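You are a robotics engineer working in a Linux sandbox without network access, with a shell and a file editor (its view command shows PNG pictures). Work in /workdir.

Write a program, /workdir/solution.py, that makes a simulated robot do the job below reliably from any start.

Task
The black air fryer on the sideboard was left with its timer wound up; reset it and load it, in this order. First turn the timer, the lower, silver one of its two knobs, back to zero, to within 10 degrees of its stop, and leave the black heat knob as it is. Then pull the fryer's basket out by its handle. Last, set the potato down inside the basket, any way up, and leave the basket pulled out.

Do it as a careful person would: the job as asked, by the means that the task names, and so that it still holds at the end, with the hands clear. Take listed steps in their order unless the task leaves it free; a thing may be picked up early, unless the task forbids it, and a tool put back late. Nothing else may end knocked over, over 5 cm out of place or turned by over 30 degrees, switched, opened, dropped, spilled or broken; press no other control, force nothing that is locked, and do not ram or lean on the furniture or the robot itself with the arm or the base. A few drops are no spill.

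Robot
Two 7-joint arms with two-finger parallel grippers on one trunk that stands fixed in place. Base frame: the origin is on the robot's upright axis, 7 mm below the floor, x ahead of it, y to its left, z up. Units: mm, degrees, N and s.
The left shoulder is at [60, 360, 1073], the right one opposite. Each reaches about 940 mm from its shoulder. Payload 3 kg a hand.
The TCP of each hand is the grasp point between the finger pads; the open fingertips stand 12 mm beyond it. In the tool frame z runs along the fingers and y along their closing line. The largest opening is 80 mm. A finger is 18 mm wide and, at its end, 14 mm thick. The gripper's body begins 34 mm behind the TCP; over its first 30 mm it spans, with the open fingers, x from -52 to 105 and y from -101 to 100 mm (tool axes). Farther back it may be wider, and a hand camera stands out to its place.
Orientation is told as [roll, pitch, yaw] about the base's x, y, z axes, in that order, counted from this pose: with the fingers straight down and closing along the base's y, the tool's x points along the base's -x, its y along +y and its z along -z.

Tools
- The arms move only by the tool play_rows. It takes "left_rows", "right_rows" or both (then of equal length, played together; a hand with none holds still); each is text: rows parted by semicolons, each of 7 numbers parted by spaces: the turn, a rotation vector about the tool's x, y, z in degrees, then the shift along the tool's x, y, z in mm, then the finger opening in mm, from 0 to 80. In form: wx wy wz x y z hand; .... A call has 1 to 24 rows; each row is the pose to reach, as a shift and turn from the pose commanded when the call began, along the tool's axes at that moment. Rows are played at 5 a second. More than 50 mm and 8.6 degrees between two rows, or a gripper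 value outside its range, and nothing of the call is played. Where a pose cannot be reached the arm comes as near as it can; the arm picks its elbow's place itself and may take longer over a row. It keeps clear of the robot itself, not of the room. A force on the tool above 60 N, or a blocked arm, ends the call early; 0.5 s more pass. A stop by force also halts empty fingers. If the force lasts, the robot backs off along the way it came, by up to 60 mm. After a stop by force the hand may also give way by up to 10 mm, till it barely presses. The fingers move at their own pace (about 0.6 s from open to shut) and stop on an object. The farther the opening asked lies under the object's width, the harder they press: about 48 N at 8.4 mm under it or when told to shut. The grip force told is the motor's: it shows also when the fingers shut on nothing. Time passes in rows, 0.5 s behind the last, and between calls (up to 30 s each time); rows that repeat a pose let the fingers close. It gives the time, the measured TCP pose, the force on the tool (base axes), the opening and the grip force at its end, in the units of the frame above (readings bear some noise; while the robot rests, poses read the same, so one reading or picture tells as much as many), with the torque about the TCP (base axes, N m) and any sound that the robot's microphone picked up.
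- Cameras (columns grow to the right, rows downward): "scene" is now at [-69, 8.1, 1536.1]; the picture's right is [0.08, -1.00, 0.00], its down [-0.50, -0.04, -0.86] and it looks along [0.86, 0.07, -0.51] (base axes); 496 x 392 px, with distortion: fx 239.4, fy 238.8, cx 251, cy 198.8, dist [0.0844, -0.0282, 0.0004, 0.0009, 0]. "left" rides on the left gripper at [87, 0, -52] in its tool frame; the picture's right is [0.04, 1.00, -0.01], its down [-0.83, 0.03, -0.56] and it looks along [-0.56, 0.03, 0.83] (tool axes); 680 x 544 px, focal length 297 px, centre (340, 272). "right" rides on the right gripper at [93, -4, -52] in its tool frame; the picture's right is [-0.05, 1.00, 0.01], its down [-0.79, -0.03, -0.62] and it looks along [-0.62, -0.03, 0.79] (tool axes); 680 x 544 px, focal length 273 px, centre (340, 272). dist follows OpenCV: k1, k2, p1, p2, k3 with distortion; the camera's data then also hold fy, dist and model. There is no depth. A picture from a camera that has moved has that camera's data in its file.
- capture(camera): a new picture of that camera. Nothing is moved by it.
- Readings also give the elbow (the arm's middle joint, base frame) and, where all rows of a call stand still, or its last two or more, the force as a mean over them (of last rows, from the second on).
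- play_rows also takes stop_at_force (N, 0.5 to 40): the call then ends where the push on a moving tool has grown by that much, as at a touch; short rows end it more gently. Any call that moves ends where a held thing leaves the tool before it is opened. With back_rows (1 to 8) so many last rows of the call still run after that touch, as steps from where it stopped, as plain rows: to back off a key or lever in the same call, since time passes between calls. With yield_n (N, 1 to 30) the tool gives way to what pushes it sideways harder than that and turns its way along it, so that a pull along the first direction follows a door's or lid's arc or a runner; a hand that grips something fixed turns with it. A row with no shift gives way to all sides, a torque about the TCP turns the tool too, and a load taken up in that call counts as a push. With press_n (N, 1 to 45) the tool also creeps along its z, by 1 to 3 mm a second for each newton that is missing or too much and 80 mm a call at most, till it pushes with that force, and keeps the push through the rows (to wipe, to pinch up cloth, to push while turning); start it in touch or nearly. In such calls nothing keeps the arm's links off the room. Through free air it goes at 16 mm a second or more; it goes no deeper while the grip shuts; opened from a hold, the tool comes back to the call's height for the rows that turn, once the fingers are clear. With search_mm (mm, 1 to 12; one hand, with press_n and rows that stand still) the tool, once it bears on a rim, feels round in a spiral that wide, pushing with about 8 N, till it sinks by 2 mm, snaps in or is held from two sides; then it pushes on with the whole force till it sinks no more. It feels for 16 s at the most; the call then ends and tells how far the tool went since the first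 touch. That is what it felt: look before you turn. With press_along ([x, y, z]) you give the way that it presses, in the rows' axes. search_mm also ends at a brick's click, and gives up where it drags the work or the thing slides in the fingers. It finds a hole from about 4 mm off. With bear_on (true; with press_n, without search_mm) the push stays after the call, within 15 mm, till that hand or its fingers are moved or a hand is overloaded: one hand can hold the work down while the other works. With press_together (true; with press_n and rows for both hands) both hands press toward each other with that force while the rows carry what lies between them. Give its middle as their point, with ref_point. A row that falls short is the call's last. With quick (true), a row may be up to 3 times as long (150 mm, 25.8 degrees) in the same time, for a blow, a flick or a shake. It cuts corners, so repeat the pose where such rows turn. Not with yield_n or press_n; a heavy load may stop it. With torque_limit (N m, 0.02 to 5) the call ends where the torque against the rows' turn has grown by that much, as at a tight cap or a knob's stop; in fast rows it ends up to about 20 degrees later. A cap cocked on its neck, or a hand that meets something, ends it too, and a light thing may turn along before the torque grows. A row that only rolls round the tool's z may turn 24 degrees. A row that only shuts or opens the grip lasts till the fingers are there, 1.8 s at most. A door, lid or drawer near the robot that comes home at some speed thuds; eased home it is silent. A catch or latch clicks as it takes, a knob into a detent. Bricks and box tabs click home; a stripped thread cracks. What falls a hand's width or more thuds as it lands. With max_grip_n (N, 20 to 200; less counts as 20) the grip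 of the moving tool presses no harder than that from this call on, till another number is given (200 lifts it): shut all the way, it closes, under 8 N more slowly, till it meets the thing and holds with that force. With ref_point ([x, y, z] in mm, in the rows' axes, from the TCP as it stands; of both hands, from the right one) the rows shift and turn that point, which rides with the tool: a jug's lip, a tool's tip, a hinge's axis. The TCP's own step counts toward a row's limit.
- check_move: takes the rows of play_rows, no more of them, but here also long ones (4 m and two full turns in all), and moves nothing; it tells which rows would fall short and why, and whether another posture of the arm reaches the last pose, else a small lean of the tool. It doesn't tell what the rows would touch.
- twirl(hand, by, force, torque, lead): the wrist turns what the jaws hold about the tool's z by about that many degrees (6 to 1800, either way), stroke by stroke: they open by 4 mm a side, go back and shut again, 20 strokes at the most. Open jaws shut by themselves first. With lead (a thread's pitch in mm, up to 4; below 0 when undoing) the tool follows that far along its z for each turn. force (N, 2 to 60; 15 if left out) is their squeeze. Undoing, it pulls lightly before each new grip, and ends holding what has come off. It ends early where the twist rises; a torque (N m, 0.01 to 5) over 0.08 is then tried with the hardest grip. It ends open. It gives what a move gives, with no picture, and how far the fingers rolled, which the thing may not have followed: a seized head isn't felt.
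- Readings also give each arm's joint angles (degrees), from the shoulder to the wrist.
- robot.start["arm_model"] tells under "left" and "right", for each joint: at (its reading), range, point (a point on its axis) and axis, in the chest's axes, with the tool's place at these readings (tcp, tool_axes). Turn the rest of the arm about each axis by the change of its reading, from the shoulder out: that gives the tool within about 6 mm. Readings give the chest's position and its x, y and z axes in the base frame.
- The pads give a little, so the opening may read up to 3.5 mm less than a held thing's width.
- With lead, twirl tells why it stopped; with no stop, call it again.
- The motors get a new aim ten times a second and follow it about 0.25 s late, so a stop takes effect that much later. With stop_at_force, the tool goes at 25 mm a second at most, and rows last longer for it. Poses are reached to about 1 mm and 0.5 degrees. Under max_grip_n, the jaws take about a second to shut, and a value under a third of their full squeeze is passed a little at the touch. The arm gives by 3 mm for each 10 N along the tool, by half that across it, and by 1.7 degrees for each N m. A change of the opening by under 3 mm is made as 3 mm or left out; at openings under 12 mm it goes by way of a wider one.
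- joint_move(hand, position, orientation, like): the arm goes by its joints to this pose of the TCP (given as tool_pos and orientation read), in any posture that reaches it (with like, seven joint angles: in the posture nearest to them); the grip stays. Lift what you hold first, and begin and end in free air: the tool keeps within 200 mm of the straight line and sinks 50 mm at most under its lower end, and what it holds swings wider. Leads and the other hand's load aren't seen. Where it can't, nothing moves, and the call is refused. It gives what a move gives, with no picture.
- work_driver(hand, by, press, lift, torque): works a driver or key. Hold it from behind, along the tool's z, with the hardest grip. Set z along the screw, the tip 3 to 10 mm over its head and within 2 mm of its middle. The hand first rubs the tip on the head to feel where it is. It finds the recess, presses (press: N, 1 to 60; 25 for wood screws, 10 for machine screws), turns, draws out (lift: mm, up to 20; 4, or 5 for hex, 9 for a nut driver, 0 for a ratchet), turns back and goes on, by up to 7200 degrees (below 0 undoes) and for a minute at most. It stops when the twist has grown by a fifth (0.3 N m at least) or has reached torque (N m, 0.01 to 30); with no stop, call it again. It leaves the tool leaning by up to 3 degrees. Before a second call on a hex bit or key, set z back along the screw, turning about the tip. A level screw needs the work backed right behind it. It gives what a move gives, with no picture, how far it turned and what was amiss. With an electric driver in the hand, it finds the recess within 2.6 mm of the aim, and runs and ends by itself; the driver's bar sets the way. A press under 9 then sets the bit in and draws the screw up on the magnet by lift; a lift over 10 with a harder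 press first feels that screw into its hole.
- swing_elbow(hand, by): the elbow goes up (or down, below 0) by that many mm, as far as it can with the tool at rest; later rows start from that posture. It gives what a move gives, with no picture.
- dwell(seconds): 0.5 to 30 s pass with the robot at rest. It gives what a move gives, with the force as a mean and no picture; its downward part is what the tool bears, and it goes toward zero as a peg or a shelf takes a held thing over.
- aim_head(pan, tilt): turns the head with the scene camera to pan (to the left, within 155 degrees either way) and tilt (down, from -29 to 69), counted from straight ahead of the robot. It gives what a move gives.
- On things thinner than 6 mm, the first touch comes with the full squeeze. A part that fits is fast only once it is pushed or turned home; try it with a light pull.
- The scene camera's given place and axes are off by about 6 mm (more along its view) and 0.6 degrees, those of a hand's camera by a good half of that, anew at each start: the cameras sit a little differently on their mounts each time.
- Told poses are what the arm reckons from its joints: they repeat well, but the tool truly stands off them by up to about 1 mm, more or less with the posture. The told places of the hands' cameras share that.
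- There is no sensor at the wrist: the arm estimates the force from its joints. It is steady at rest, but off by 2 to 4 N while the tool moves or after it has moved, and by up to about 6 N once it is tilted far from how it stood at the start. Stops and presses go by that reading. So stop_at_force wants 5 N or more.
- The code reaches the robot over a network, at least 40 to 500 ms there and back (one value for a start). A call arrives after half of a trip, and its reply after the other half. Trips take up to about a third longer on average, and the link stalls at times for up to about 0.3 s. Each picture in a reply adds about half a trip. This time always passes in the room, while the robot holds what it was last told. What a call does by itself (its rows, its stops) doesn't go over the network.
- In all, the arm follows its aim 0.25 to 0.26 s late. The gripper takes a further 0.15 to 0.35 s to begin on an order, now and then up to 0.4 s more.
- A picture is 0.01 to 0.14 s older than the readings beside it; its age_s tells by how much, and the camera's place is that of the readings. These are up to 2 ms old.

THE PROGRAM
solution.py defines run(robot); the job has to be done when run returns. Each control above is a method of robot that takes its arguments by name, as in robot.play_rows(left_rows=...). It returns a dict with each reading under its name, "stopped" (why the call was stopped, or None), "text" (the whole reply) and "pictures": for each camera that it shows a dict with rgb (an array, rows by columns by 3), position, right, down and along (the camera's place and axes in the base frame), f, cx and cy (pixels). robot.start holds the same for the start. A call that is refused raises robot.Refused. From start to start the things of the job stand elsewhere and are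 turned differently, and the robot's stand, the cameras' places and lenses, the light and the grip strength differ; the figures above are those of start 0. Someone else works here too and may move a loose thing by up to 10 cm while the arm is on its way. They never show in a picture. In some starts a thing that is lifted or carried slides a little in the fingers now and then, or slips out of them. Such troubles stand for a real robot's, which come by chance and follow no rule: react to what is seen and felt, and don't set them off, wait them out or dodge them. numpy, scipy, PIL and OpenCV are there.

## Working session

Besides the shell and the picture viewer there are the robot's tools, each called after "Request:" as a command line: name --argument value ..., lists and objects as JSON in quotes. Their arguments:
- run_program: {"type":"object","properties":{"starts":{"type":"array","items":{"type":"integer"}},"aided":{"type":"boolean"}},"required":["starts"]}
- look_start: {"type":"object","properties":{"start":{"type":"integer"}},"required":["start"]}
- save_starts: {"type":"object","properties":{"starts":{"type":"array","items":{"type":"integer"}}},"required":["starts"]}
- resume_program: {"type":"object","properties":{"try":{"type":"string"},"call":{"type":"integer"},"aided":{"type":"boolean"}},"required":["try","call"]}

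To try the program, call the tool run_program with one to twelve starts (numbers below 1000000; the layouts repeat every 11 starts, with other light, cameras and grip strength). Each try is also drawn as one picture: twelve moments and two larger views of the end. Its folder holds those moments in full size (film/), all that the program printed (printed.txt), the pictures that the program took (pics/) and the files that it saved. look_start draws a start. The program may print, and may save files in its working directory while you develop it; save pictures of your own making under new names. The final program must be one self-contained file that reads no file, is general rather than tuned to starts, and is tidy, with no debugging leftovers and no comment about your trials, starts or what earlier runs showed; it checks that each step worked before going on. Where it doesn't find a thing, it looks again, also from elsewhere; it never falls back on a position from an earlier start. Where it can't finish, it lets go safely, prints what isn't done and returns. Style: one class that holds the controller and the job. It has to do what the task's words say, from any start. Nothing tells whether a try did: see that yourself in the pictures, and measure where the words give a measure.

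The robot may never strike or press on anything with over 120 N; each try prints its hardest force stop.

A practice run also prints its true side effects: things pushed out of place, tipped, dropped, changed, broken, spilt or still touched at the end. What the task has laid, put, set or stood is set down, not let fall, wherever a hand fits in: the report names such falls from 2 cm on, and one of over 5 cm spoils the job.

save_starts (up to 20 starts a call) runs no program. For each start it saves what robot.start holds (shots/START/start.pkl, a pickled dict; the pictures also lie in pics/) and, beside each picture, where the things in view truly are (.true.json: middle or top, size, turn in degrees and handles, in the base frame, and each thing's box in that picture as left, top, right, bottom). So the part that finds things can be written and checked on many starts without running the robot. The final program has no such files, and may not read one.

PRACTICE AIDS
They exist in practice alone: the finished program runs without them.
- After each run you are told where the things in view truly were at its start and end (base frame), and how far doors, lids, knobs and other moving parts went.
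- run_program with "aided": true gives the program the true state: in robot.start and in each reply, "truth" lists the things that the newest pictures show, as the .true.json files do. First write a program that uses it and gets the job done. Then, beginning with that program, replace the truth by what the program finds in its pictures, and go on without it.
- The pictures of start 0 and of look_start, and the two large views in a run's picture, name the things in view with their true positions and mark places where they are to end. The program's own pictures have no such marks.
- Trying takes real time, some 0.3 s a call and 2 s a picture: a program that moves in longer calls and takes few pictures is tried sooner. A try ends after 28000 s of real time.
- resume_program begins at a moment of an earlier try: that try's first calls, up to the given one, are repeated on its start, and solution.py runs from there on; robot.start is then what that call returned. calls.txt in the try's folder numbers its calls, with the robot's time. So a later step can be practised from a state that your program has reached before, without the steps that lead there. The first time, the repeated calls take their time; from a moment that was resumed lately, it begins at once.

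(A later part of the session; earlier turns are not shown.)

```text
 [-5.9 -0.1  0.1] [  20.   42.   22.   80. -136.   49.  -79.]  [] [-105.6  157.  -196. ]
 [-100.2   -0.5   -0.1] [  16.   29.   29.  103. -135.   59.  -45.]  [] [-105.6  157.  -196. ]
 [-110.2   -0.2 -118.2] [  19.   40.   27.  104. -142.   68.  -37.]  [] [-105.6  157.  -196. ]
 [-199.8   50.7   40.4] [  11.    5.   31.  122. -119.   45.  -47.]  [] [-105.6  157.  -196. ]
 [-190.1  199.9   39.5] [ 14.   8.   9. 101.  -1.  71.  20.]  [] [-105.6  157.  -196. ]
 [-183.9  127.6   20. ] [  24.    9.    8.  107.  -19.   55. -117.]  [] [-105.6  157.  -196. ]
 [-186.5  156.6  -64.8] [  19.    8.    8.  124.  -24.   26. -137.]  [] [-105.6  157.  -196. ]

start 20: the program ran to its end; ended at 36 s after 25 calls; force stops 0; side effects: none; picture: runs/008_start20/film.png
truly, at the start (base frame, mm): air fryer timer middle [785.0, -126.0, 1076.0], turned to 119.0 degrees (shut 0.0, open 270.0); air fryer basket middle [856.0, -130.0, 950.0], slid to 0.0 (shut 0.0, open 200.0); potato middle [694.0, 186.0, 881.0], turned 55.0 degrees; microwave power dial middle [672.0, 432.0, 1119.0], turned to 180.0 degrees (shut 0.0, open 180.0); air fryer heat dial middle [788.0, -127.0, 1136.0], turned to 150.0 degrees (shut 0.0, open 180.0); microwave timer middle [672.0, 432.0, 1011.0], turned to 0.0 degrees (shut 0.0, open 240.0); soda bottle cap middle [923.0, 275.0, 1169.0], turned -43.0 degrees
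truly, at the end (base frame, mm): air fryer timer middle [785.0, -126.0, 1076.0], turned to 113.7 degrees (shut 0.0, open 270.0); air fryer basket middle [856.0, -130.0, 951.0], slid to 0.0 (shut 0.0, open 200.0); potato middle [694.0, 186.0, 881.0], turned 55.0 degrees; lace runner middle [696.0, 244.0, 839.0], its own corners [[617.0, 950.0, 861.0], [641.0, -267.0, 618.0], [771.0, -264.0, 618.0], [747.0, 953.0, 861.0]], 92% lying open; coffee maker switch middle [832.0, 31.0, 875.0], slid to -0.0 (shut 0.0, open 4.0); coffee carafe middle [883.0, 82.0, 954.0], turned -89.0 degrees; filter basket middle [891.0, 83.0, 1076.0], turned -89.0 degrees; soda bottle middle [923.0, 275.0, 1017.0], turned -43.0 degrees; soda bottle cap middle [923.0, 275.0, 1169.0], turned -43.0 degrees; air fryer heat dial middle [788.0, -127.0, 1136.0], turned to 150.0 degrees (shut 0.0, open 180.0); coffee maker middle [939.0, 84.0, 944.0], turned -89.0 degrees; freezer door middle [510.0, -686.0, 1421.0], turned to 0.0 degrees (shut 0.0, open 100.0); coffee maker tank middle [1008.0, 85.0, 1076.0], turned -89.0 degrees
truly, parts that move: air fryer timer turns from 0 (shut) to 270 (open) degrees: 119 at the start, 113.7 to 119 on the way, 113.7 at the end; air fryer basket slides from 0 (shut) to 200 (open) mm: 0 at the start, 0 to 0 on the way, 0 at the end; microwave power dial turns from 0 (shut) to 180 (open) degrees: 180 at the start, 180 to 180 on the way, 180 at the end; air fryer heat dial turns from 0 (shut) to 180 (open) degrees: 150 at the start, 150 to 150 on the way, 150 at the end; microwave timer turns from 0 (shut) to 240 (open) degrees: 0 at the start, 0 to 0 on the way, 0 at the end; freezer door turns from 0 (shut) to 100 (open) degrees: 0 at the start, 0 to 0 on the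 way, 0 at the end; coffee maker switch slides from 0 (shut) to 4 (open) mm: -0 at the start, -0 to -0 on the way, -0 at the end; cutlery drawer slides from 0 (shut) to 340 (open) mm: 0 at the start, 0 to 0 on the way, 0 at the end
 [-220.2   29.5   19.6] [  40.   15.   14.  118. -114.   70.  -44.]  [] [-106.5  307.1 -195. ]
 [-129.7  -48.7   10.4] [  44.   41.   15.   81. -107.   80.   16.]  [] [-106.5  307.1 -195. ]
 [-129.    -0.2   69.8] [ 30.  22.  17.  94. -85.  46. -79.]  [] [-106.5  307.1 -195. ]
 [-131.1   20.1   10. ] [  36.   22.    8.  105. -128.   47. -117.]  [] [-106.5  307.1 -195. ]
 [-59.1  -0.   -0.3] [  31.   36.   14.   88. -129.   54.  -77.]  [] [-106.5  307.1 -195. ]
 [-6.6  0.4  0. ] [  30.   45.   13.   74. -128.   48.  -81.]  [] [-106.5  307.1 -195. ]
 [-100.    -0.4    0.4] [  30.   32.   17.   97. -128.   58.  -45.]  [] [-106.5  307.1 -195. ]
 [-109.6    0.1 -118.2] [  32.   42.   16.   97. -134.   66.  -37.]  [] [-106.5  307.1 -195. ]
 [-199.7   50.3   40.2] [  27.    9.   20.  118. -115.   49.  -49.]  [] [-106.5  307.1 -195. ]
 [-189.8  200.3   40.4] [ 18.  10.  10. 100.  -2.  71.  25.]  [] [-106.5  307.1 -195. ]
 [-185.2  277.4   20. ] [  10.   -0.   12.  119.  -16.   50. -126.]  [] [-106.5  307.1 -195. ]
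 [-186.3  307.7  -65.5] [   7.    2.    9.  134.  -19.   20. -150.]  [] [-106.5  307.1 -195. ]

start 21: the program ran to its end; ended at 42 s after 23 calls; force stops 0; side effects: none; picture: runs/008_start21/film.png
truly, at the start (base frame, mm): air fryer timer middle [758.0, -167.0, 1069.0], turned to 118.9 degrees (shut 0.0, open 270.0); air fryer basket middle [829.0, -174.0, 944.0], slid to 0.0 (shut 0.0, open 200.0); potato middle [716.0, 183.0, 873.0], turned 136.0 degrees; flower magnet middle [426.0, -533.0, 1576.0], turned -92.0 degrees; microwave power dial middle [674.0, 397.0, 1112.0], turned to 180.0 degrees (shut 0.0, open 180.0); air fryer heat dial middle [761.0, -167.0, 1129.0], turned to 150.0 degrees (shut 0.0, open 180.0); soda bottle cap middle [908.0, 218.0, 1181.0], turned -118.0 degrees; leaf magnet middle [423.0, -602.0, 1575.0], turned -92.0 degrees; microwave timer middle [674.0, 397.0, 1004.0], turned to 0.0 degrees (shut 0.0, open 240.0); filter basket middle [875.0, 36.0, 1070.0], turned -92.0 degrees; memo magnet middle [422.0, -708.0, 1360.0], turned -92.0 degrees; freezer door middle [454.0, -711.0, 1415.0], turned to 0.0 degrees (shut 0.0, open 100.0)
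truly, at the end (base frame, mm): air fryer timer middle [758.0, -167.0, 1069.0], turned to 112.8 degrees (shut 0.0, open 270.0); air fryer basket middle [829.0, -174.0, 944.0], slid to 0.0 (shut 0.0, open 200.0); potato middle [716.0, 183.0, 873.0], turned 136.0 degrees; microwave timer middle [674.0, 397.0, 1004.0], turned to 0.0 degrees (shut 0.0, open 240.0); lace runner middle [688.0, 207.0, 833.0], its own corners [[646.0, 917.0, 855.0], [607.0, -300.0, 612.0], [737.0, -304.0, 612.0], [776.0, 913.0, 855.0]], 92% lying open; filter basket middle [875.0, 36.0, 1070.0], turned -92.0 degrees; soda bottle cap middle [908.0, 218.0, 1181.0], turned -118.0 degrees; soda bottle middle [908.0, 218.0, 1020.0], turned -118.0 degrees; coffee carafe middle [867.0, 37.0, 945.0], turned -92.0 degrees; coffee maker switch middle [813.0, -12.0, 868.0], slid to -0.0 (shut 0.0, open 4.0); air fryer heat dial middle [761.0, -167.0, 1129.0], turned to 150.0 degrees (shut 0.0, open 180.0); pizza magnet middle [422.0, -698.0, 1427.0], turned -92.0 degrees; memo magnet middle [422.0, -708.0, 1360.0], turned -92.0 degrees; coffee maker tank middle [992.0, 33.0, 1070.0], turned -92.0 degrees; coffee maker middle [923.0, 35.0, 937.0], turned -92.0 degrees; freezer door middle [454.0, -711.0, 1415.0], turned to 0.0 degrees (shut 0.0, open 100.0)
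truly, parts that move: air fryer timer turns from 0 (shut) to 270 (open) degrees: 118.9 at the start, 112.8 to 118.9 on the way, 112.8 at the end; air fryer basket slides from 0 (shut) to 200 (open) mm: 0 at the start, 0 to 0 on the way, 0 at the end; microwave power dial turns from 0 (shut) to 180 (open) degrees: 180 at the start, 180 to 180 on the way, 180 at the end; air fryer heat dial turns from 0 (shut) to 180 (open) degrees: 150 at the start, 150 to 150 on the way, 150 at the end; microwave timer turns from 0 (shut) to 240 (open) degrees: 0 at the start, 0 to 0 on the way, 0 at the end; freezer door turns from 0 (shut) to 100 (open) degrees: 0 at the start, 0 to 0 on the way, 0 at the end; coffee maker switch slides from 0 (shut) to 4 (open) mm: -0 at the start, -0 to -0 on the way, -0 at the end; cutlery drawer slides from 0 (shut) to 340 (open) mm: 0 at the start, 0 to 0 on the way, 0 at the end
 [-220.    29.7   20.2] [  44.   16.   15.  117. -114.   72.  -44.]  [] [ -77.  344. -196.]
 [-130.8  -49.6    9.4] [  45.   43.   18.   80. -109.   81.   16.]  [] [ -77.  344. -196.]
 [-129.5   -1.1   70.3] [ 31.  23.  20.  93. -87.  48. -78.]  [] [ -77.  344. -196.]
 [-130.    21.1   10. ] [  38.   23.   10.  105. -128.   48. -117.]  [] [ -77.  344. -196.]
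 [-59.6  -0.1   0. ] [  35.   38.   14.   87. -128.   54.  -77.]  [] [ -77.  344. -196.]
 [-6.3 -0.6 -0.5] [  34.   46.   12.   73. -129.   49.  -81.]  [] [ -77.  344. -196.]
 [-99.6   0.3   0.7] [  32.   33.   19.   96. -129.   59.  -46.]  [] [ -77.  344. -196.]
 [-110.3    0.1 -118.1] [  36.   43.   16.   97. -134.   67.  -37.]  [] [ -77.  344. -196.]
 [-200.2   50.4   39.6] [  29.   10.   22.  118. -116.   51.  -48.]  [] [ -77.  344. -196.]
 [-190.2  199.7   40.5] [ 23.  10.   8. 100.  -1.  70.  26.]  [] [ -77.  344. -196.]
 [-155.7  315.    19.4] [  12.    3.   10.  116.  -16.   48. -129.]  [] [ -77.  344. -196.]

start 1: the program ran to its end; ended at 35 s after 23 calls; force stops 0; side effects: none; picture: runs/008_start1/film.png
truly, at the start (base frame, mm): air fryer timer middle [627.0, 427.0, 1068.0], turned to 119.0 degrees (shut 0.0, open 270.0); air fryer basket middle [685.0, 470.0, 942.0], slid to 0.0 (shut 0.0, open 200.0); potato middle [296.0, 676.0, 871.0], turned 129.0 degrees; air fryer heat dial middle [630.0, 429.0, 1128.0], turned to 150.0 degrees (shut 0.0, open 180.0); memo magnet middle [749.0, -198.0, 1358.0], turned -49.0 degrees; blue plate magnet middle [686.0, -129.0, 1511.0], turned -49.0 degrees; flower magnet middle [633.0, -67.0, 1574.0], turned -49.0 degrees; filter basket middle [575.0, 656.0, 1068.0], turned -49.0 degrees; freezer door middle [775.0, -178.0, 1413.0], turned to 0.0 degrees (shut 0.0, open 100.0); soda bottle cap middle [496.0, 781.0, 1160.0], turned -92.0 degrees; leaf magnet middle [678.0, -119.0, 1574.0], turned -49.0 degrees; beach magnet middle [750.0, -199.0, 1467.0], turned -49.0 degrees; microwave power dial middle [182.0, 784.0, 1111.0], turned to 180.0 degrees (shut 0.0, open 180.0);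 coffee carafe middle [569.0, 651.0, 945.0], turned -49.0 degrees
truly, at the end (base frame, mm): air fryer timer middle [627.0, 427.0, 1068.0], turned to 113.8 degrees (shut 0.0, open 270.0); air fryer basket middle [685.0, 470.0, 942.0], slid to 0.0 (shut 0.0, open 200.0); potato middle [296.0, 676.0, 871.0], turned 129.0 degrees; microwave timer middle [182.0, 784.0, 1003.0], turned to 0.0 degrees (shut 0.0, open 240.0); lace runner middle [322.0, 654.0, 831.0], its own corners [[-192.0, 1146.0, 853.0], [607.0, 227.0, 610.0], [705.0, 313.0, 610.0], [-94.0, 1231.0, 853.0]], 92% lying open; soda bottle cap middle [496.0, 781.0, 1160.0], turned -92.0 degrees; soda bottle middle [496.0, 781.0, 1009.0], turned -92.0 degrees; filter basket middle [575.0, 656.0, 1068.0], turned -49.0 degrees; coffee carafe middle [569.0, 651.0, 945.0], turned -49.0 degrees; coffee maker switch middle [562.0, 578.0, 867.0], slid to -0.0 (shut 0.0, open 4.0); air fryer heat dial middle [630.0, 429.0, 1128.0], turned to 150.0 degrees (shut 0.0, open 180.0); coffee maker tank middle [663.0, 733.0, 1068.0], turned -49.0 degrees; microwave middle [215.0, 1078.0, 1025.0], turned -49.0 degrees; coffee maker middle [611.0, 687.0, 935.0], turned -49.0 degrees
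truly, parts that move: air fryer timer turns from 0 (shut) to 270 (open) degrees: 119 at the start, 113.8 to 119 on the way, 113.8 at the end; air fryer basket slides from 0 (shut) to 200 (open) mm: 0 at the start, 0 to 0 on the way, 0 at the end; air fryer heat dial turns from 0 (shut) to 180 (open) degrees: 150 at the start, 150 to 150 on the way, 150 at the end; freezer door turns from 0 (shut) to 100 (open) degrees: 0 at the start, 0 to 0 on the way, 0 at the end; microwave power dial turns from 0 (shut) to 180 (open) degrees: 180 at the start, 180 to 180 on the way, 180 at the end; coffee maker switch slides from 0 (shut) to 4 (open) mm: -0 at the start, -0 to -0 on the way, -0 at the end; cutlery drawer slides from 0 (shut) to 340 (open) mm: 0 at the start, 0 to 0 on the way, 0 at the end; microwave timer turns from 0 (shut) to 240 (open) degrees: 0 at the start, 0 to 0 on the way, 0 at the end
 [-219.8   29.6   20.4] [ 26. -29.  12. 167. -93.  80. -40.]  [] [-115.4  397.8 -197. ]
 [-129.6  -48.9    9.1] [ 20.  -1.  10. 141. -92.  88.  36.]  [] [-115.4  397.8 -197. ]
 [-130.4   -0.2   70.8] [ 18. -30.  -4. 151. -85.  50. -68.]  [] [-115.4  397.8 -197. ]
 [-129.8   19.6    9.2] [  10.  -25.    3.  162. -123.   56. -109.]  [] [-115.4  397.8 -197. ]
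 [-60.3   0.8   0.4] [  11.   -9.   -1.  151. -127.   65.  -59.]  [] [-115.4  397.8 -197. ]
 [-5.6  0.6 -0.5] [   8.   -3.   -4.  144. -131.   62.  -58.]  [] [-115.4  397.8 -197. ]
 [-100.1   -0.2    0.9] [  14.  -14.    1.  156. -122.   68.  -31.]  [] [-115.4  397.8 -197. ]
 [-110.5   -0.1 -118.1] [  16.    8.    4.  155. -122.   81.  -15.]  [] [-115.4  397.8 -197. ]
 [-199.9   50.    39.5] [  21.  -45.    1.  171. -100.   58.  -54.]  [] [-115.4  397.8 -197. ]
 [-189.9  199.9   40.5] [ -7. -46. -12. 152.  -9.  73.  25.]  [] [-115.4  397.8 -197. ]
 [-193.8  368.5   19.3] [ -30.  -61.  -19.  167.  -27.   58. -149.]  [] [-115.4  397.8 -197. ]
```

Request:
save_starts --starts '[20,21,22,23,24,25,26,27,28,29,30,31,32,33,34,35,36,37,38,39]'

```text
shots/20: start.pkl, pics/000_scene.true.json, pics/000_right.true.json, pics/000_left.true.json
shots/21: start.pkl, pics/000_scene.true.json, pics/000_right.true.json, pics/000_left.true.json
shots/22: start.pkl, pics/000_scene.true.json, pics/000_right.true.json, pics/000_left.true.json
shots/23: start.pkl, pics/000_scene.true.json, pics/000_right.true.json, pics/000_left.true.json
shots/24: start.pkl, pics/000_scene.true.json, pics/000_right.true.json, pics/000_left.true.json
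shots/25: start.pkl, pics/000_scene.true.json, pics/000_right.true.json, pics/000_left.true.json
shots/26: start.pkl, pics/000_scene.true.json, pics/000_right.true.json, pics/000_left.true.json
shots/27: start.pkl, pics/000_scene.true.json, pics/000_right.true.json, pics/000_left.true.json
shots/28: start.pkl, pics/000_scene.true.json, pics/000_right.true.json, pics/000_left.true.json
shots/29: start.pkl, pics/000_scene.true.json, pics/000_right.true.json, pics/000_left.true.json
shots/30: start.pkl, pics/000_scene.true.json, pics/000_right.true.json, pics/000_left.true.json
shots/31: start.pkl, pics/000_scene.true.json, pics/000_right.true.json, pics/000_left.true.json
shots/32: start.pkl, pics/000_scene.true.json, pics/000_right.true.json, pics/000_left.true.json
shots/33: start.pkl, pics/000_scene.true.json, pics/000_right.true.json, pics/000_left.true.json
shots/34: start.pkl, pics/000_scene.true.json, pics/000_right.true.json, pics/000_left.true.json
shots/35: start.pkl, pics/000_scene.true.json, pics/000_right.true.json, pics/000_left.true.json
shots/36: start.pkl, pics/000_scene.true.json, pics/000_right.true.json, pics/000_left.true.json
shots/37: start.pkl, pics/000_scene.true.json, pics/000_right.true.json, pics/000_left.true.json
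shots/38: start.pkl, pics/000_scene.true.json, pics/000_right.true.json, pics/000_left.true.json
shots/39: start.pkl, pics/000_scene.true.json, pics/000_right.true.json, pics/000_left.true.json
```

```bash
cd /workdir && ls && ls dev runs runs/008_start11 && cat dev/base.py dev/geo.py dev/mont.py tr.py
```

```text
dev
m.png
m2.png
pics
runs
shots
solution.py
start0
tr.py
dev:
base.py
e1.py
e2.py
e3.py
e4.py
e5.py
e6.py
fit.py
geo.py
mont.py
t1.py
t2.py
t3.py
t4.py
t5.py

runs:
002_start1
003_start7
004_start9
005_start10
006_start0
007_start5
008_start1
008_start11
008_start12
008_start13
008_start14
008_start15
008_start16
008_start17
008_start18
008_start19
008_start20
008_start21

runs/008_start11:
c01_scene.pkl
c02_f.pkl
c03_f.pkl
c04_f.pkl
c05_f.pkl
c06_f.pkl
c07_k.pkl
c08_h.pkl
c09_s.pkl
c10_t.pkl
c11_p.pkl
calls.txt
film
film.png
pics
printed.txt
solution.py
import pickle, json
import numpy as np
from scipy.spatial.transform import Rotation as Rot
R0=np.diag([-1.,1,-1]); UP=np.array([0,0,1.])
def unit(v): v=np.asarray(v,float); return v/np.linalg.norm(v)
def rot(axis,deg): return Rot.from_rotvec(unit(axis)*np.radians(deg)).as_matrix()
def frame(z,x):
    z=unit(z); x=unit(np.asarray(x,float)-z*np.dot(x,z)); return np.column_stack([x,np.cross(z,x),z])
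class Arm:
    def __init__(s,st,h):
        m=st['arm_model'][h]; C=np.array(st['chest axes']).T; c=np.array(st['chest position'])
        s.at=np.array(m['at']); s.lim=np.array(m['range']); s.pt=np.array(m['point'])@C.T+c
        s.ax=np.array([unit(C@a) for a in m['axis']]); s.tcp=C@m['tcp']+c; s.R=C@np.array(m['tool_axes']).T
        s.K=[np.cross(np.eye(3),a) for a in s.ax]
    def fk(s,q):
        R=np.eye(3); t=np.zeros(3); P=[];A=[]
        for i,d in enumerate(np.radians(q-s.at)):
            p=R@s.pt[i]+t; P.append(p); A.append(R@s.ax[i]); K=s.K[i]
            R=R@(np.eye(3)+np.sin(d)*K+(1-np.cos(d))*K@K); t=p-R@s.pt[i]
        return R@s.tcp+t,R@s.R,np.array(P),np.array(A)
    def ik(s,p,R,q0,n=60,margin=3):
        q=np.array(q0,float)
        for i in range(n):
            p1,R1,P,A=s.fk(q)
            e=np.r_[(p-p1)/300,Rot.from_matrix(R@R1.T).as_rotvec()]
            if np.abs(e).max()<1e-3: return q
            J=np.vstack([np.cross(A,p1-P).T/300,A.T])
            d=np.degrees(J.T@np.linalg.solve(J@J.T+1e-3*np.eye(6),e)); d*=min(1,20/np.abs(d).max())
            q=np.clip(q+d,s.lim[:,0]+margin,s.lim[:,1]-margin)
        return None
class Dev:
    def __init__(s,robot):
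        s.r=robot; s.st=dict(robot.start); s.n=0; s.grip={h:80 for h in('left','right')}; s.T={}
        s.upd(robot.start)
    def upd(s,r):
        s.st.update(r)
        for t in r.get('truth',[]) if isinstance(r.get('truth',[]),list) else r['truth'].get('things',[]): s.T[t['name']]=t
        return r
    def pose(s,h): return np.array(s.st[h+'_tool_pos']),Rot.from_euler('xyz',s.st[h+'_orientation'],degrees=True).as_matrix()@R0
    def show(s,h,tag=''):
        print(tag,'t',s.st['t'],h,s.st[h+'_tool_pos'],'F',s.st[h+'_contact_force'],'M',s.st[h+'_wrist_torque'],'w',s.st[h+'_gripper_width'],s.st[h+'_finger_force'],'q',s.st[h+'_joint angles'],'el',s.st[h+'_elbow'],s.st['stopped'])
    def move(s,h,p,R=None,grip=None,mm=45,deg=8,hold=0,**kw):
        if grip is not None: s.grip[h]=grip
        if R is None: R=s.pose(h)[1]
        while True:
            p0,Ra=s.pose(h); d=Ra.T@(p-p0); w=Rot.from_matrix(Ra.T@R).as_rotvec(degrees=True)
            n=max(1,int(np.ceil(max(np.linalg.norm(d)/mm,np.linalg.norm(w)/deg))))
            fs=([k/n for k in range(1,n+1)]+[1]*hold)[:24]
            rows=';'.join(' '.join(f'{v:.2f}' for v in [*(w*f),*(d*f),s.grip[h]]) for f in fs)
            r=s.upd(s.r.play_rows(**{h+'_rows':rows},**kw))
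            if r['stopped'] or n<=24: return r
    def jm(s,h,p,R,like=None):
        o=Rot.from_matrix(R@R0.T).as_euler('xyz',degrees=True)
        kw={} if like is None else {'like':[float(v) for v in like]}
        return s.upd(s.r.joint_move(hand=h,position=[float(v) for v in p],orientation=[float(v) for v in o],**kw))
    def cap(s,c,name=None):
        r=s.upd(s.r.capture(camera=c)); s.n+=1
        pickle.dump(dict(pic=r['pictures'][c],T=dict(s.T),st={k:v for k,v in s.st.items() if k!='pictures'}),open(f'c{s.n:02d}_{name or c}.pkl','wb'))
        return r['pictures'][c]
class BArm(Arm):
    def bfk(s,Q):
        n=len(Q); R=np.tile(np.eye(3),(n,1,1)); t=np.zeros((n,3)); P=[];A=[]
        for i,d in enumerate(np.radians(Q-s.at).T):
            p=R@s.pt[i]+t; P.append(p); A.append(R@s.ax[i]); K=s.K[i]; d=d[:,None,None]
            R=R@(np.eye(3)+np.sin(d)*K+(1-np.cos(d))*(K@K)); t=p-R@s.pt[i]
        return R@s.tcp+t,R@s.R,np.stack(P,1),np.stack(A,1)
    def bik(s,p,R,Q=None,n=60,margin=4):
        if Q is None: Q=np.random.default_rng(0).uniform(s.lim[:,0],s.lim[:,1],(300,7))
        for i in range(n):
            p1,R1,P,A=s.bfk(Q)
            e=np.hstack([(p-p1)/300,Rot.from_matrix(R@R1.transpose(0,2,1)).as_rotvec()])
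            J=np.concatenate([np.cross(A,p1[:,None]-P)/300,A],2)
            d=np.degrees(J@np.linalg.solve(J.transpose(0,2,1)@J+2e-3*np.eye(6),e[...,None]))[...,0]
            d*=np.minimum(1,25/(np.abs(d).max(1,keepdims=True)+1e-9))
            Q=np.clip(Q+d,s.lim[:,0]+margin,s.lim[:,1]-margin)
        return Q,np.abs(e).max(1)<3e-3
import sys,glob,pickle; sys.path[:0]=['/workdir','/workdir/dev']
from base import *; from mont import *
np.set_printoptions(precision=1,suppress=True,linewidth=150)
def load(run): return [pickle.load(open(f,'rb')) for f in sorted(glob.glob(f'/workdir/runs/{run}*/c*.pkl'))]
def ray(p,u,v): return unit(p['along']+p['right']*(u-p['cx'])/p['f']+p['down']*(v-p['cy'])/p['f'])
def proj(p,X):
    d=X-p['position']; z=d@p['along']; x=d@p['right']/z; y=d@p['down']/z
    if 'dist' in p:
        k1,k2,p1,p2,k3=p['dist']; r=x*x+y*y; g=1+k1*r+k2*r*r+k3*r**3
        x,y=x*g+2*p1*x*y+p2*(r+2*x*x),y*g+p1*(r+2*y*y)+2*p2*x*y
    return np.stack([x*p['f']+p['cx'],y*p.get('fy',p['f'])+p['cy']],-1)
def tri(obs):
    A=0;b=0
    for p,u,v in obs:
        d=ray(p,u,v); M=np.eye(3)-np.outer(d,d); A=A+M; b=b+M@p['position']
    X=np.linalg.solve(A,b); return X,[round(float(np.linalg.norm(proj(p,X)-[u,v])),1) for p,u,v in obs]
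def fr(T):
    t=T['air fryer timer']; a=unit(t['axis']); return np.array(t['centre']),np.column_stack([a,np.cross(UP,a),UP])
def rect(p,o,ex,ey,xs,ys):
    X=o+xs[None,:,None]*ex+ys[:,None,None]*ey; uv=proj(p,X).astype(np.float32)
    return cv2.remap(p['rgb'],uv[...,0],uv[...,1],cv2.INTER_LINEAR)
def grid(im,xs,ys,step=20):
    im=im.copy()
    for i,x in enumerate(xs):
        if abs(x/step-round(x/step))<1e-6: im[::4,i]=(255,0,0); cv2.putText(im,str(int(x)),(i-12,10),0,.33,(0,255,255))
    for i,x in enumerate(ys):
        if abs(x/step-round(x/step))<1e-6: im[i,::4]=(255,0,0); cv2.putText(im,str(int(x)),(0,i),0,.33,(0,255,255))
    return im
def tool(st,h): return np.array(st[h+'_tool_pos']),Rot.from_euler('xyz',st[h+'_orientation'],degrees=True).as_matrix()@R0
import sys,glob,pickle,numpy as np,cv2
def mont(ims,out,cols=3,w=None):
    H=max(i.shape[0] for i in ims);W=max(i.shape[1] for i in ims); rows=(len(ims)+cols-1)//cols
    M=np.zeros((H*rows,W*cols,3),np.uint8)
    for k,i in enumerate(ims):
        if i.ndim==2: i=np.dstack([i]*3)
        M[k//cols*H:k//cols*H+i.shape[0],k%cols*W:k%cols*W+i.shape[1]]=i
    if w: M=cv2.resize(M,(w,int(M.shape[0]*w/M.shape[1])),interpolation=cv2.INTER_AREA)
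    cv2.imwrite(out,M[...,::-1])
def gam(i,g=0.6): return (255*(i/255.)**g).astype(np.uint8)
if __name__=='__main__':
    fs=sys.argv[2:]
    ims=[gam(pickle.load(open(f,'rb'))['pic']['rgb'] if f.endswith('pkl') else cv2.imread(f)[...,::-1],0.7) for f in fs]
    mont(ims,'/workdir/m.png',int(sys.argv[1]),2040 if int(sys.argv[1])>3 else None)
import json,pickle,glob,numpy as np
def truth(s):
    T={}
    for f in glob.glob(f'/workdir/shots/{s}/pics/*.true.json'):
        for t in json.load(open(f))['things']: T[t['name']]=t
    return T
def start(s): return pickle.load(open(f'/workdir/shots/{s}/start.pkl','rb'))
if __name__=='__main__':
  import sys
  for s in range(int(sys.argv[1]),int(sys.argv[2])):
    T=truth(s); d=start(s)
    t=T.get('air fryer timer',{});b=T.get('air fryer basket',{});h=T.get('air fryer heat dial',{});p=T.get('potato')
    print(s,'T',t.get('centre'),t.get('axis'),t.get('now'),'H',h.get('centre'),h.get('now'),'B',b.get('centre'),b.get('handles'),b.get('now'))
    print('    P',p and (p['centre'],p['size'],p['yaw'],p['tilt'],p['foot_top_z']), T.get('freezer door',{}).get('pivot'), T.get('freezer door',{}).get('centre'))
    print('    ',d['left_tool_pos'],d['right_tool_pos'],d['head pan, tilt'],[(d['pictures'][c]['f'],d['pictures'][c]['rgb'].shape[:2]) for c in ('scene','left','right')])
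```

```bash
cd /workdir && cat dev/e6.py dev/fit.py dev/t5.py
```

```text
import warnings; warnings.simplefilter('ignore')
np.set_printoptions(precision=1,suppress=True,linewidth=150)
def run(robot):
    D=Dev(robot)
    t=D.T['air fryer timer']; a=unit(t['axis']); c=np.array(t['centre']); l=np.cross(UP,a); F=np.column_stack([a,l,UP])
    p=D.pose('right')[0]
    D.move('right',np.array([290,p[1]*290/p[0],1350.]))
    D.move('right',np.array([270,-360,1350.]))
    D.cap('scene')
    A=BArm(robot.start,'left'); known=set(robot.start)
    def go(p,R,jm=False,tag='',**k):
        if jm:
            Q,ok=A.bik(p,R); Q=Q[ok]; q=Q[np.argmin(np.linalg.norm(Q-jm,axis=1))]
            r=D.jm('left',p,R,q)
        else: r=D.move('left',p,R,hold=1,**k)
        print(tag,(D.pose('left')[0]-c)@F,np.array(r['left_joint angles']).round(),(r['stopped'] or '')[:60],[k for k in r if 'reach' in k],(D.T['potato']['centre']-c)@F); return r
    W=lambda *x: c+F@np.array(x,float)
    def O(yaw=0,pitch=0,roll=0): return rot(UP,yaw)@rot(l,pitch)@rot(a,roll)@frame(a,UP)
    go(W(-220,30,20),O(8,0),[30,25,10,110,-120,60,-30]); D.cap('left','f')
    go(W(-130,-50,10),O(20,0,-75)); D.cap('left','f')
    go(W(-130,0,70),O(5,25,0)); D.cap('left','f')
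    go(W(-130,20,10),O(-5,5,75)); D.cap('left','f')
    go(W(-60,0,0),O(0,0,30),grip=48); D.cap('left','f')
    go(W(-6,0,0),O(0,0,30),stop_at_force=8); D.cap('left','k')
    go(W(-100,0,0),O(0,0,0),grip=80)
    go(W(-110,0,-118),O(0,0,0)); D.cap('left','h')
    go(W(-200,50,40),O(0,10,0))
    go(W(-190,200,40),frame(-UP,-a),[20,10,5,100,0,80,25]); D.cap('left','s')
    P=np.array(D.T['potato']['centre']); P[2]=c[2]-195
    R=O(25,72,0); cam=np.array([90,0,-50.])
    go(P+UP*290-a*15-R@cam,R,[20,10,5,100,0,70,-150]); D.cap('left','t')
    P=np.array(D.T['potato']['centre']); P[2]=c[2]-195
    if (P-c)@l<340:
        go(P+UP*130-a*80,O(0,65,0)); D.cap('left','p')
from geo import *; from tr import *
from scipy.optimize import minimize
def boxpts(lo,hi,step=14):
    g=[np.linspace(a,b,max(2,int(np.ceil((b-a)/step))+1)) for a,b in zip(lo,hi)]
    P=np.stack(np.meshgrid(*g,indexing='ij'),-1).reshape(-1,3)
    on=((P==lo)|(P==hi)).sum(1); return P[on>=2]
def ring(r,z,n=16): t=np.arange(n)*2*np.pi/n; return np.c_[r*np.cos(t),r*np.sin(t),np.full(n,z)]
def hand(cam=(87,0,-52),along=(-.56,0,.83),w=70):
    Rc=frame(along,[1,0,0])
    P=[boxpts([-18,-100,-70],[18,99,-34]),boxpts([-21,-97,-100],[21,94,-70]),boxpts([-12,-104,-126],[12,-40,-90]),boxpts([-52,-15,-82],[-30,15,-45]),
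       boxpts([-12,-13,-26],[12,13,-2])@Rc.T+cam, ring(44,-110),ring(44,-160),ring(46,-210),ring(46,-260),
       boxpts([40,-32,-150],[88,32,-118])@rot(UP,45).T]
    for s in(1,-1): P+=[boxpts([-9,w/2,-6],[9,w/2+14,12])*[1,s,1],boxpts([-10,w/2+10,-34],[10,w/2+26,-24])*[1,s,1]]
    return np.vstack(P)
def sbox(P,lo,hi):
    q=np.maximum(np.array(lo)-P,P-np.array(hi)); return np.linalg.norm(np.maximum(q,0),axis=-1)+np.minimum(q.max(-1),0)
def rrect(P,lo,hi,r): return sbox(P[...,:2],np.array(lo)+r,np.array(hi)-r)-r
def ext(d,z,lo,hi):
    q=np.stack([d,np.maximum(lo-z,z-hi)],-1); return np.linalg.norm(np.maximum(q,0),axis=-1)+np.minimum(q.max(-1),0)
def sdf(P,d=200):
    z=P[...,2]
    return np.min([ext(np.abs(rrect(P,[46.5-d,-91.5],[253.5-d,91.5],28))-1.5,z,-185,-73),sbox(P,[22-d,-110,-185],[42-d,110,-42]),
      ext(rrect(P,[21,-126],[300,126],75),z,-36,130),sbox(P,[12,-50,-30],[30,50,100]),sbox(P,[-9,-17,-17],[15,17,78]),sbox(P,[35,110,-215],[300,124,-20]),sbox(P,[35,-124,-215],[300,-110,-20])],0)
if __name__=='__main__':
    H=hand(); print(len(H))
    for z in(-153,-140):
      for cy in (-45,45,135,-135):
        for tilt in (-20,-10,0,10,20,25,30,35,40):
            def pose(x):
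                u=rot(UP,cy+x[2])@[1,0,0]; R=frame(-UP,u); R=R@rot([0,1,0],tilt)@rot([1,0,0],x[3]); return np.array([x[0],x[1],z]),R
            def f(x): p,R=pose(x); return -sdf(H@R.T+p).min()
            b=min((minimize(f,x0,method='Nelder-Mead',options=dict(initial_simplex=np.vstack([x0,x0+8*np.eye(4)]),xatol=.3,fatol=.05)) for x0 in np.array([[-55+tilt*np.cos(np.radians(cy)),tilt*np.sin(np.radians(cy)),k,0] for k in(-5,5)])),key=lambda r:r.fun)
            print(z,cy,tilt,b.x,round(-b.fun,1))
from fit import *
H=hand((92,0,-50),(-.56,0,.83)); rng=np.random.default_rng(0)
def reach(p,R,S):
    W=p-207*R[...,2]; t=np.radians(np.arange(-200,111,10.))
    J=W[:,None]+88*(np.cos(t)[None,:,None]*R[:,None,:,0]-np.sin(t)[None,:,None]*R[:,None,:,1])
    return 719-np.linalg.norm(J-S,axis=-1).min(1)
def pose(x,z):
    R=Rot.from_euler('z',x[:,2],degrees=True).as_matrix()@frame(-UP,[1,0,0])@Rot.from_euler('YX',x[:,3:5],degrees=True).as_matrix()
    return np.c_[x[:,:2],np.full(len(x),z)],R
for s,h in((0,'left'),(0,'right'),(4,'left'),(1,'left')):
    o,F=fr(truth(s)); S=(np.array([60,360 if h=='left' else -360,1073])-o)@F
    for z in(-153,-142):
      for cy in(-45,45,135,-135):
        m=np.array([-45,0,cy,0,0.]); C=np.diag([15,15,8,20,12.])**2
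        for it in range(22):
            x=rng.multivariate_normal(m,C,200); p,R=pose(x,z); X=np.einsum('nij,kj->nki',R,H)+p[:,None]
            d=np.minimum(sdf(X),X[...,2]+181); 
            out=rrect(X,[-153.5,-91.5],[53.5,91.5],28); d=np.where((out>0)&(X[...,2]<-73),-np.minimum(out,-73-X[...,2]),d).min(1)
            r=reach(p,R,S); sc=d+np.minimum(0,r-8); e=x[np.argsort(-sc)[:25]]; C=.6*((e-m).T@(e-m))/25+.4*C*.7; m=e.mean(0)
        i=sc.argmax(); print(s,h,z,cy,x[i],round(d[i],1),round(r[i]))
```

```bash
cd /workdir && python3 dev/mont.py 4 runs/008_start13/c*.pkl
```

```text
(no output)
```

View /workdir/m.png

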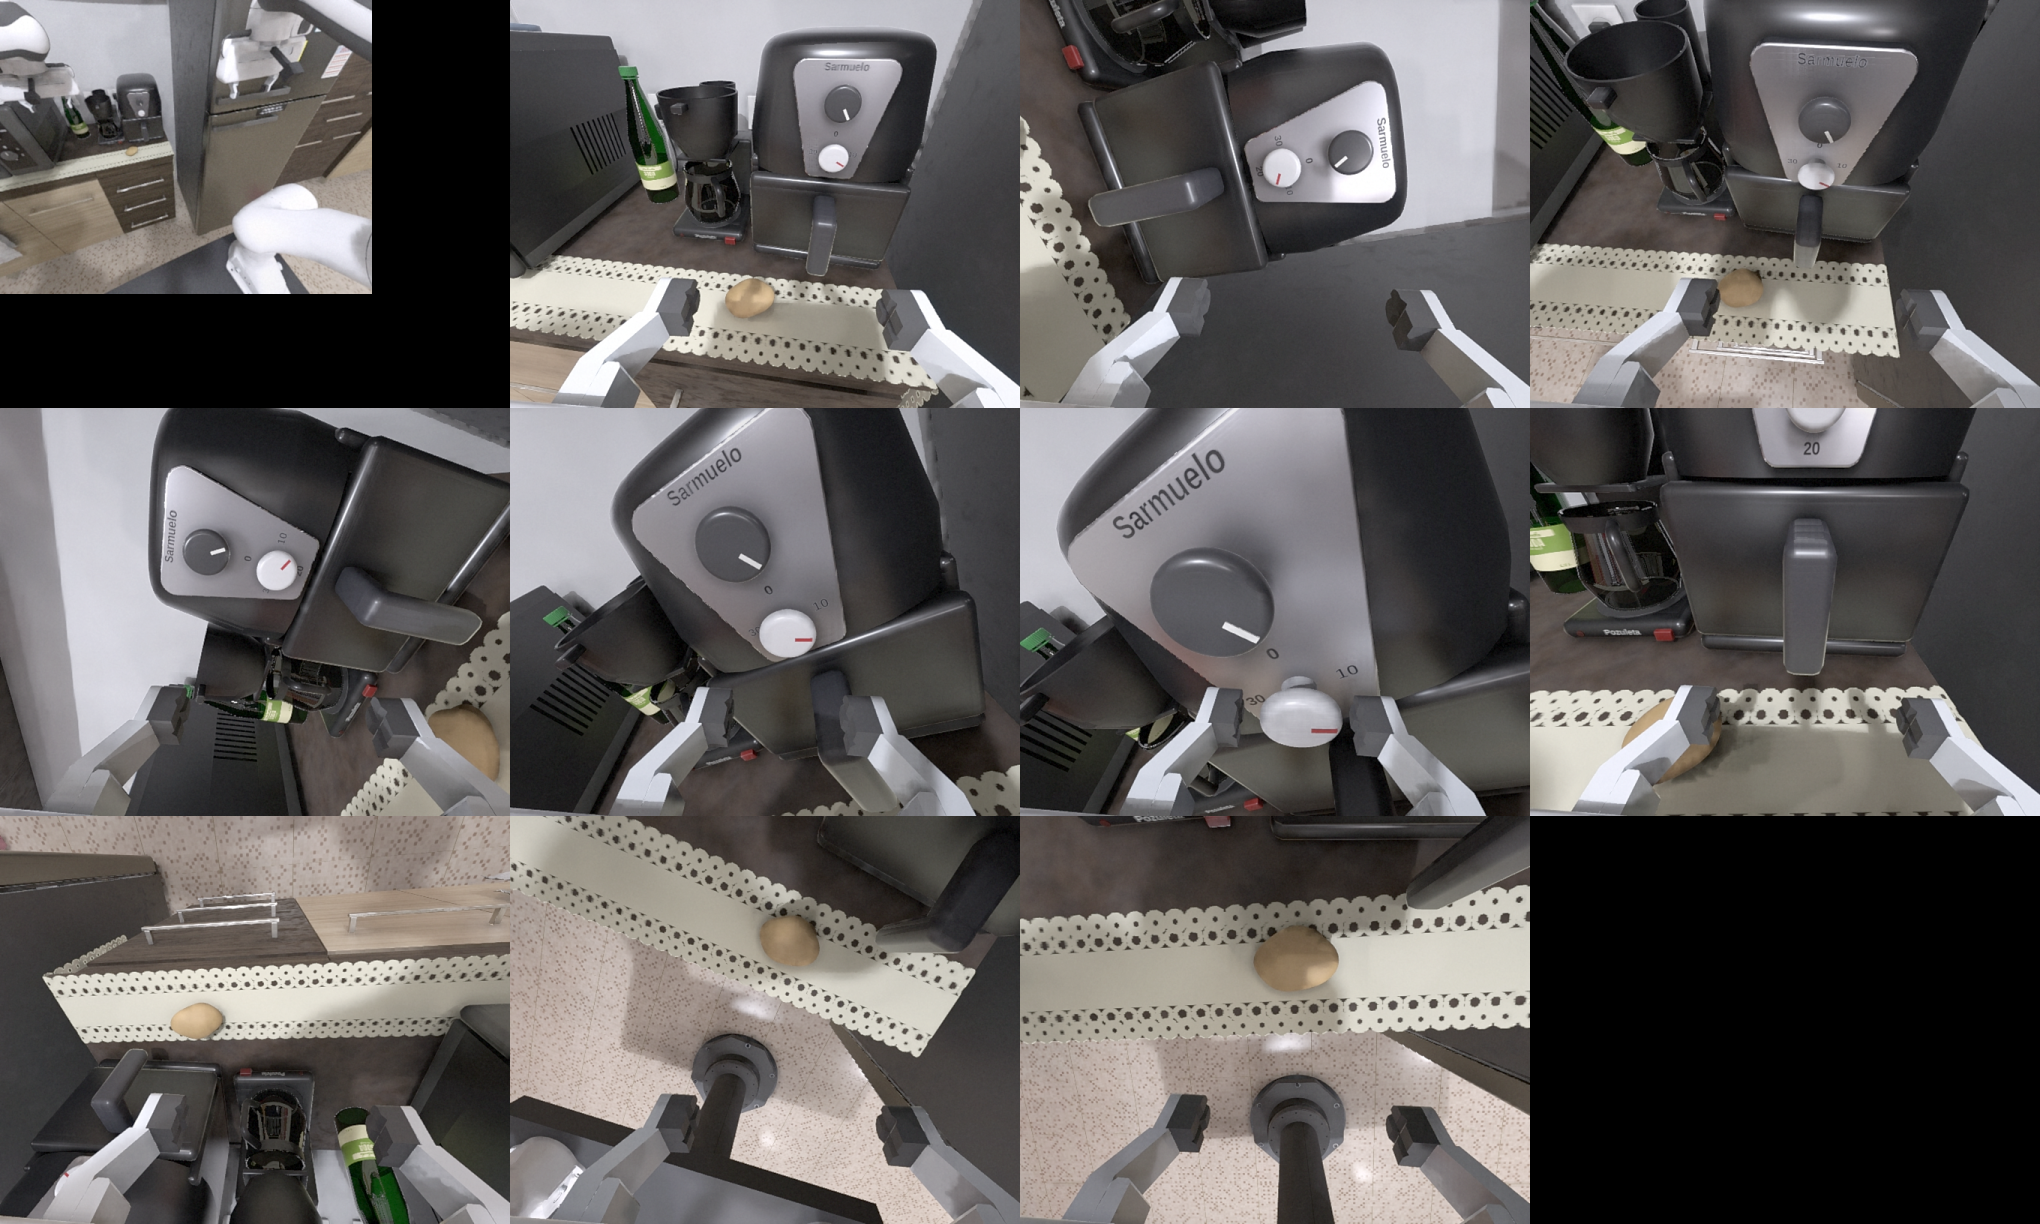

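```bash
cd /workdir && python3 dev/mont.py 4 runs/008_start*/c01*.pkl; cp m.png m2.png; python3 dev/mont.py 4 runs/008_start*/c02*.pkl
```

```text
(no output)
```

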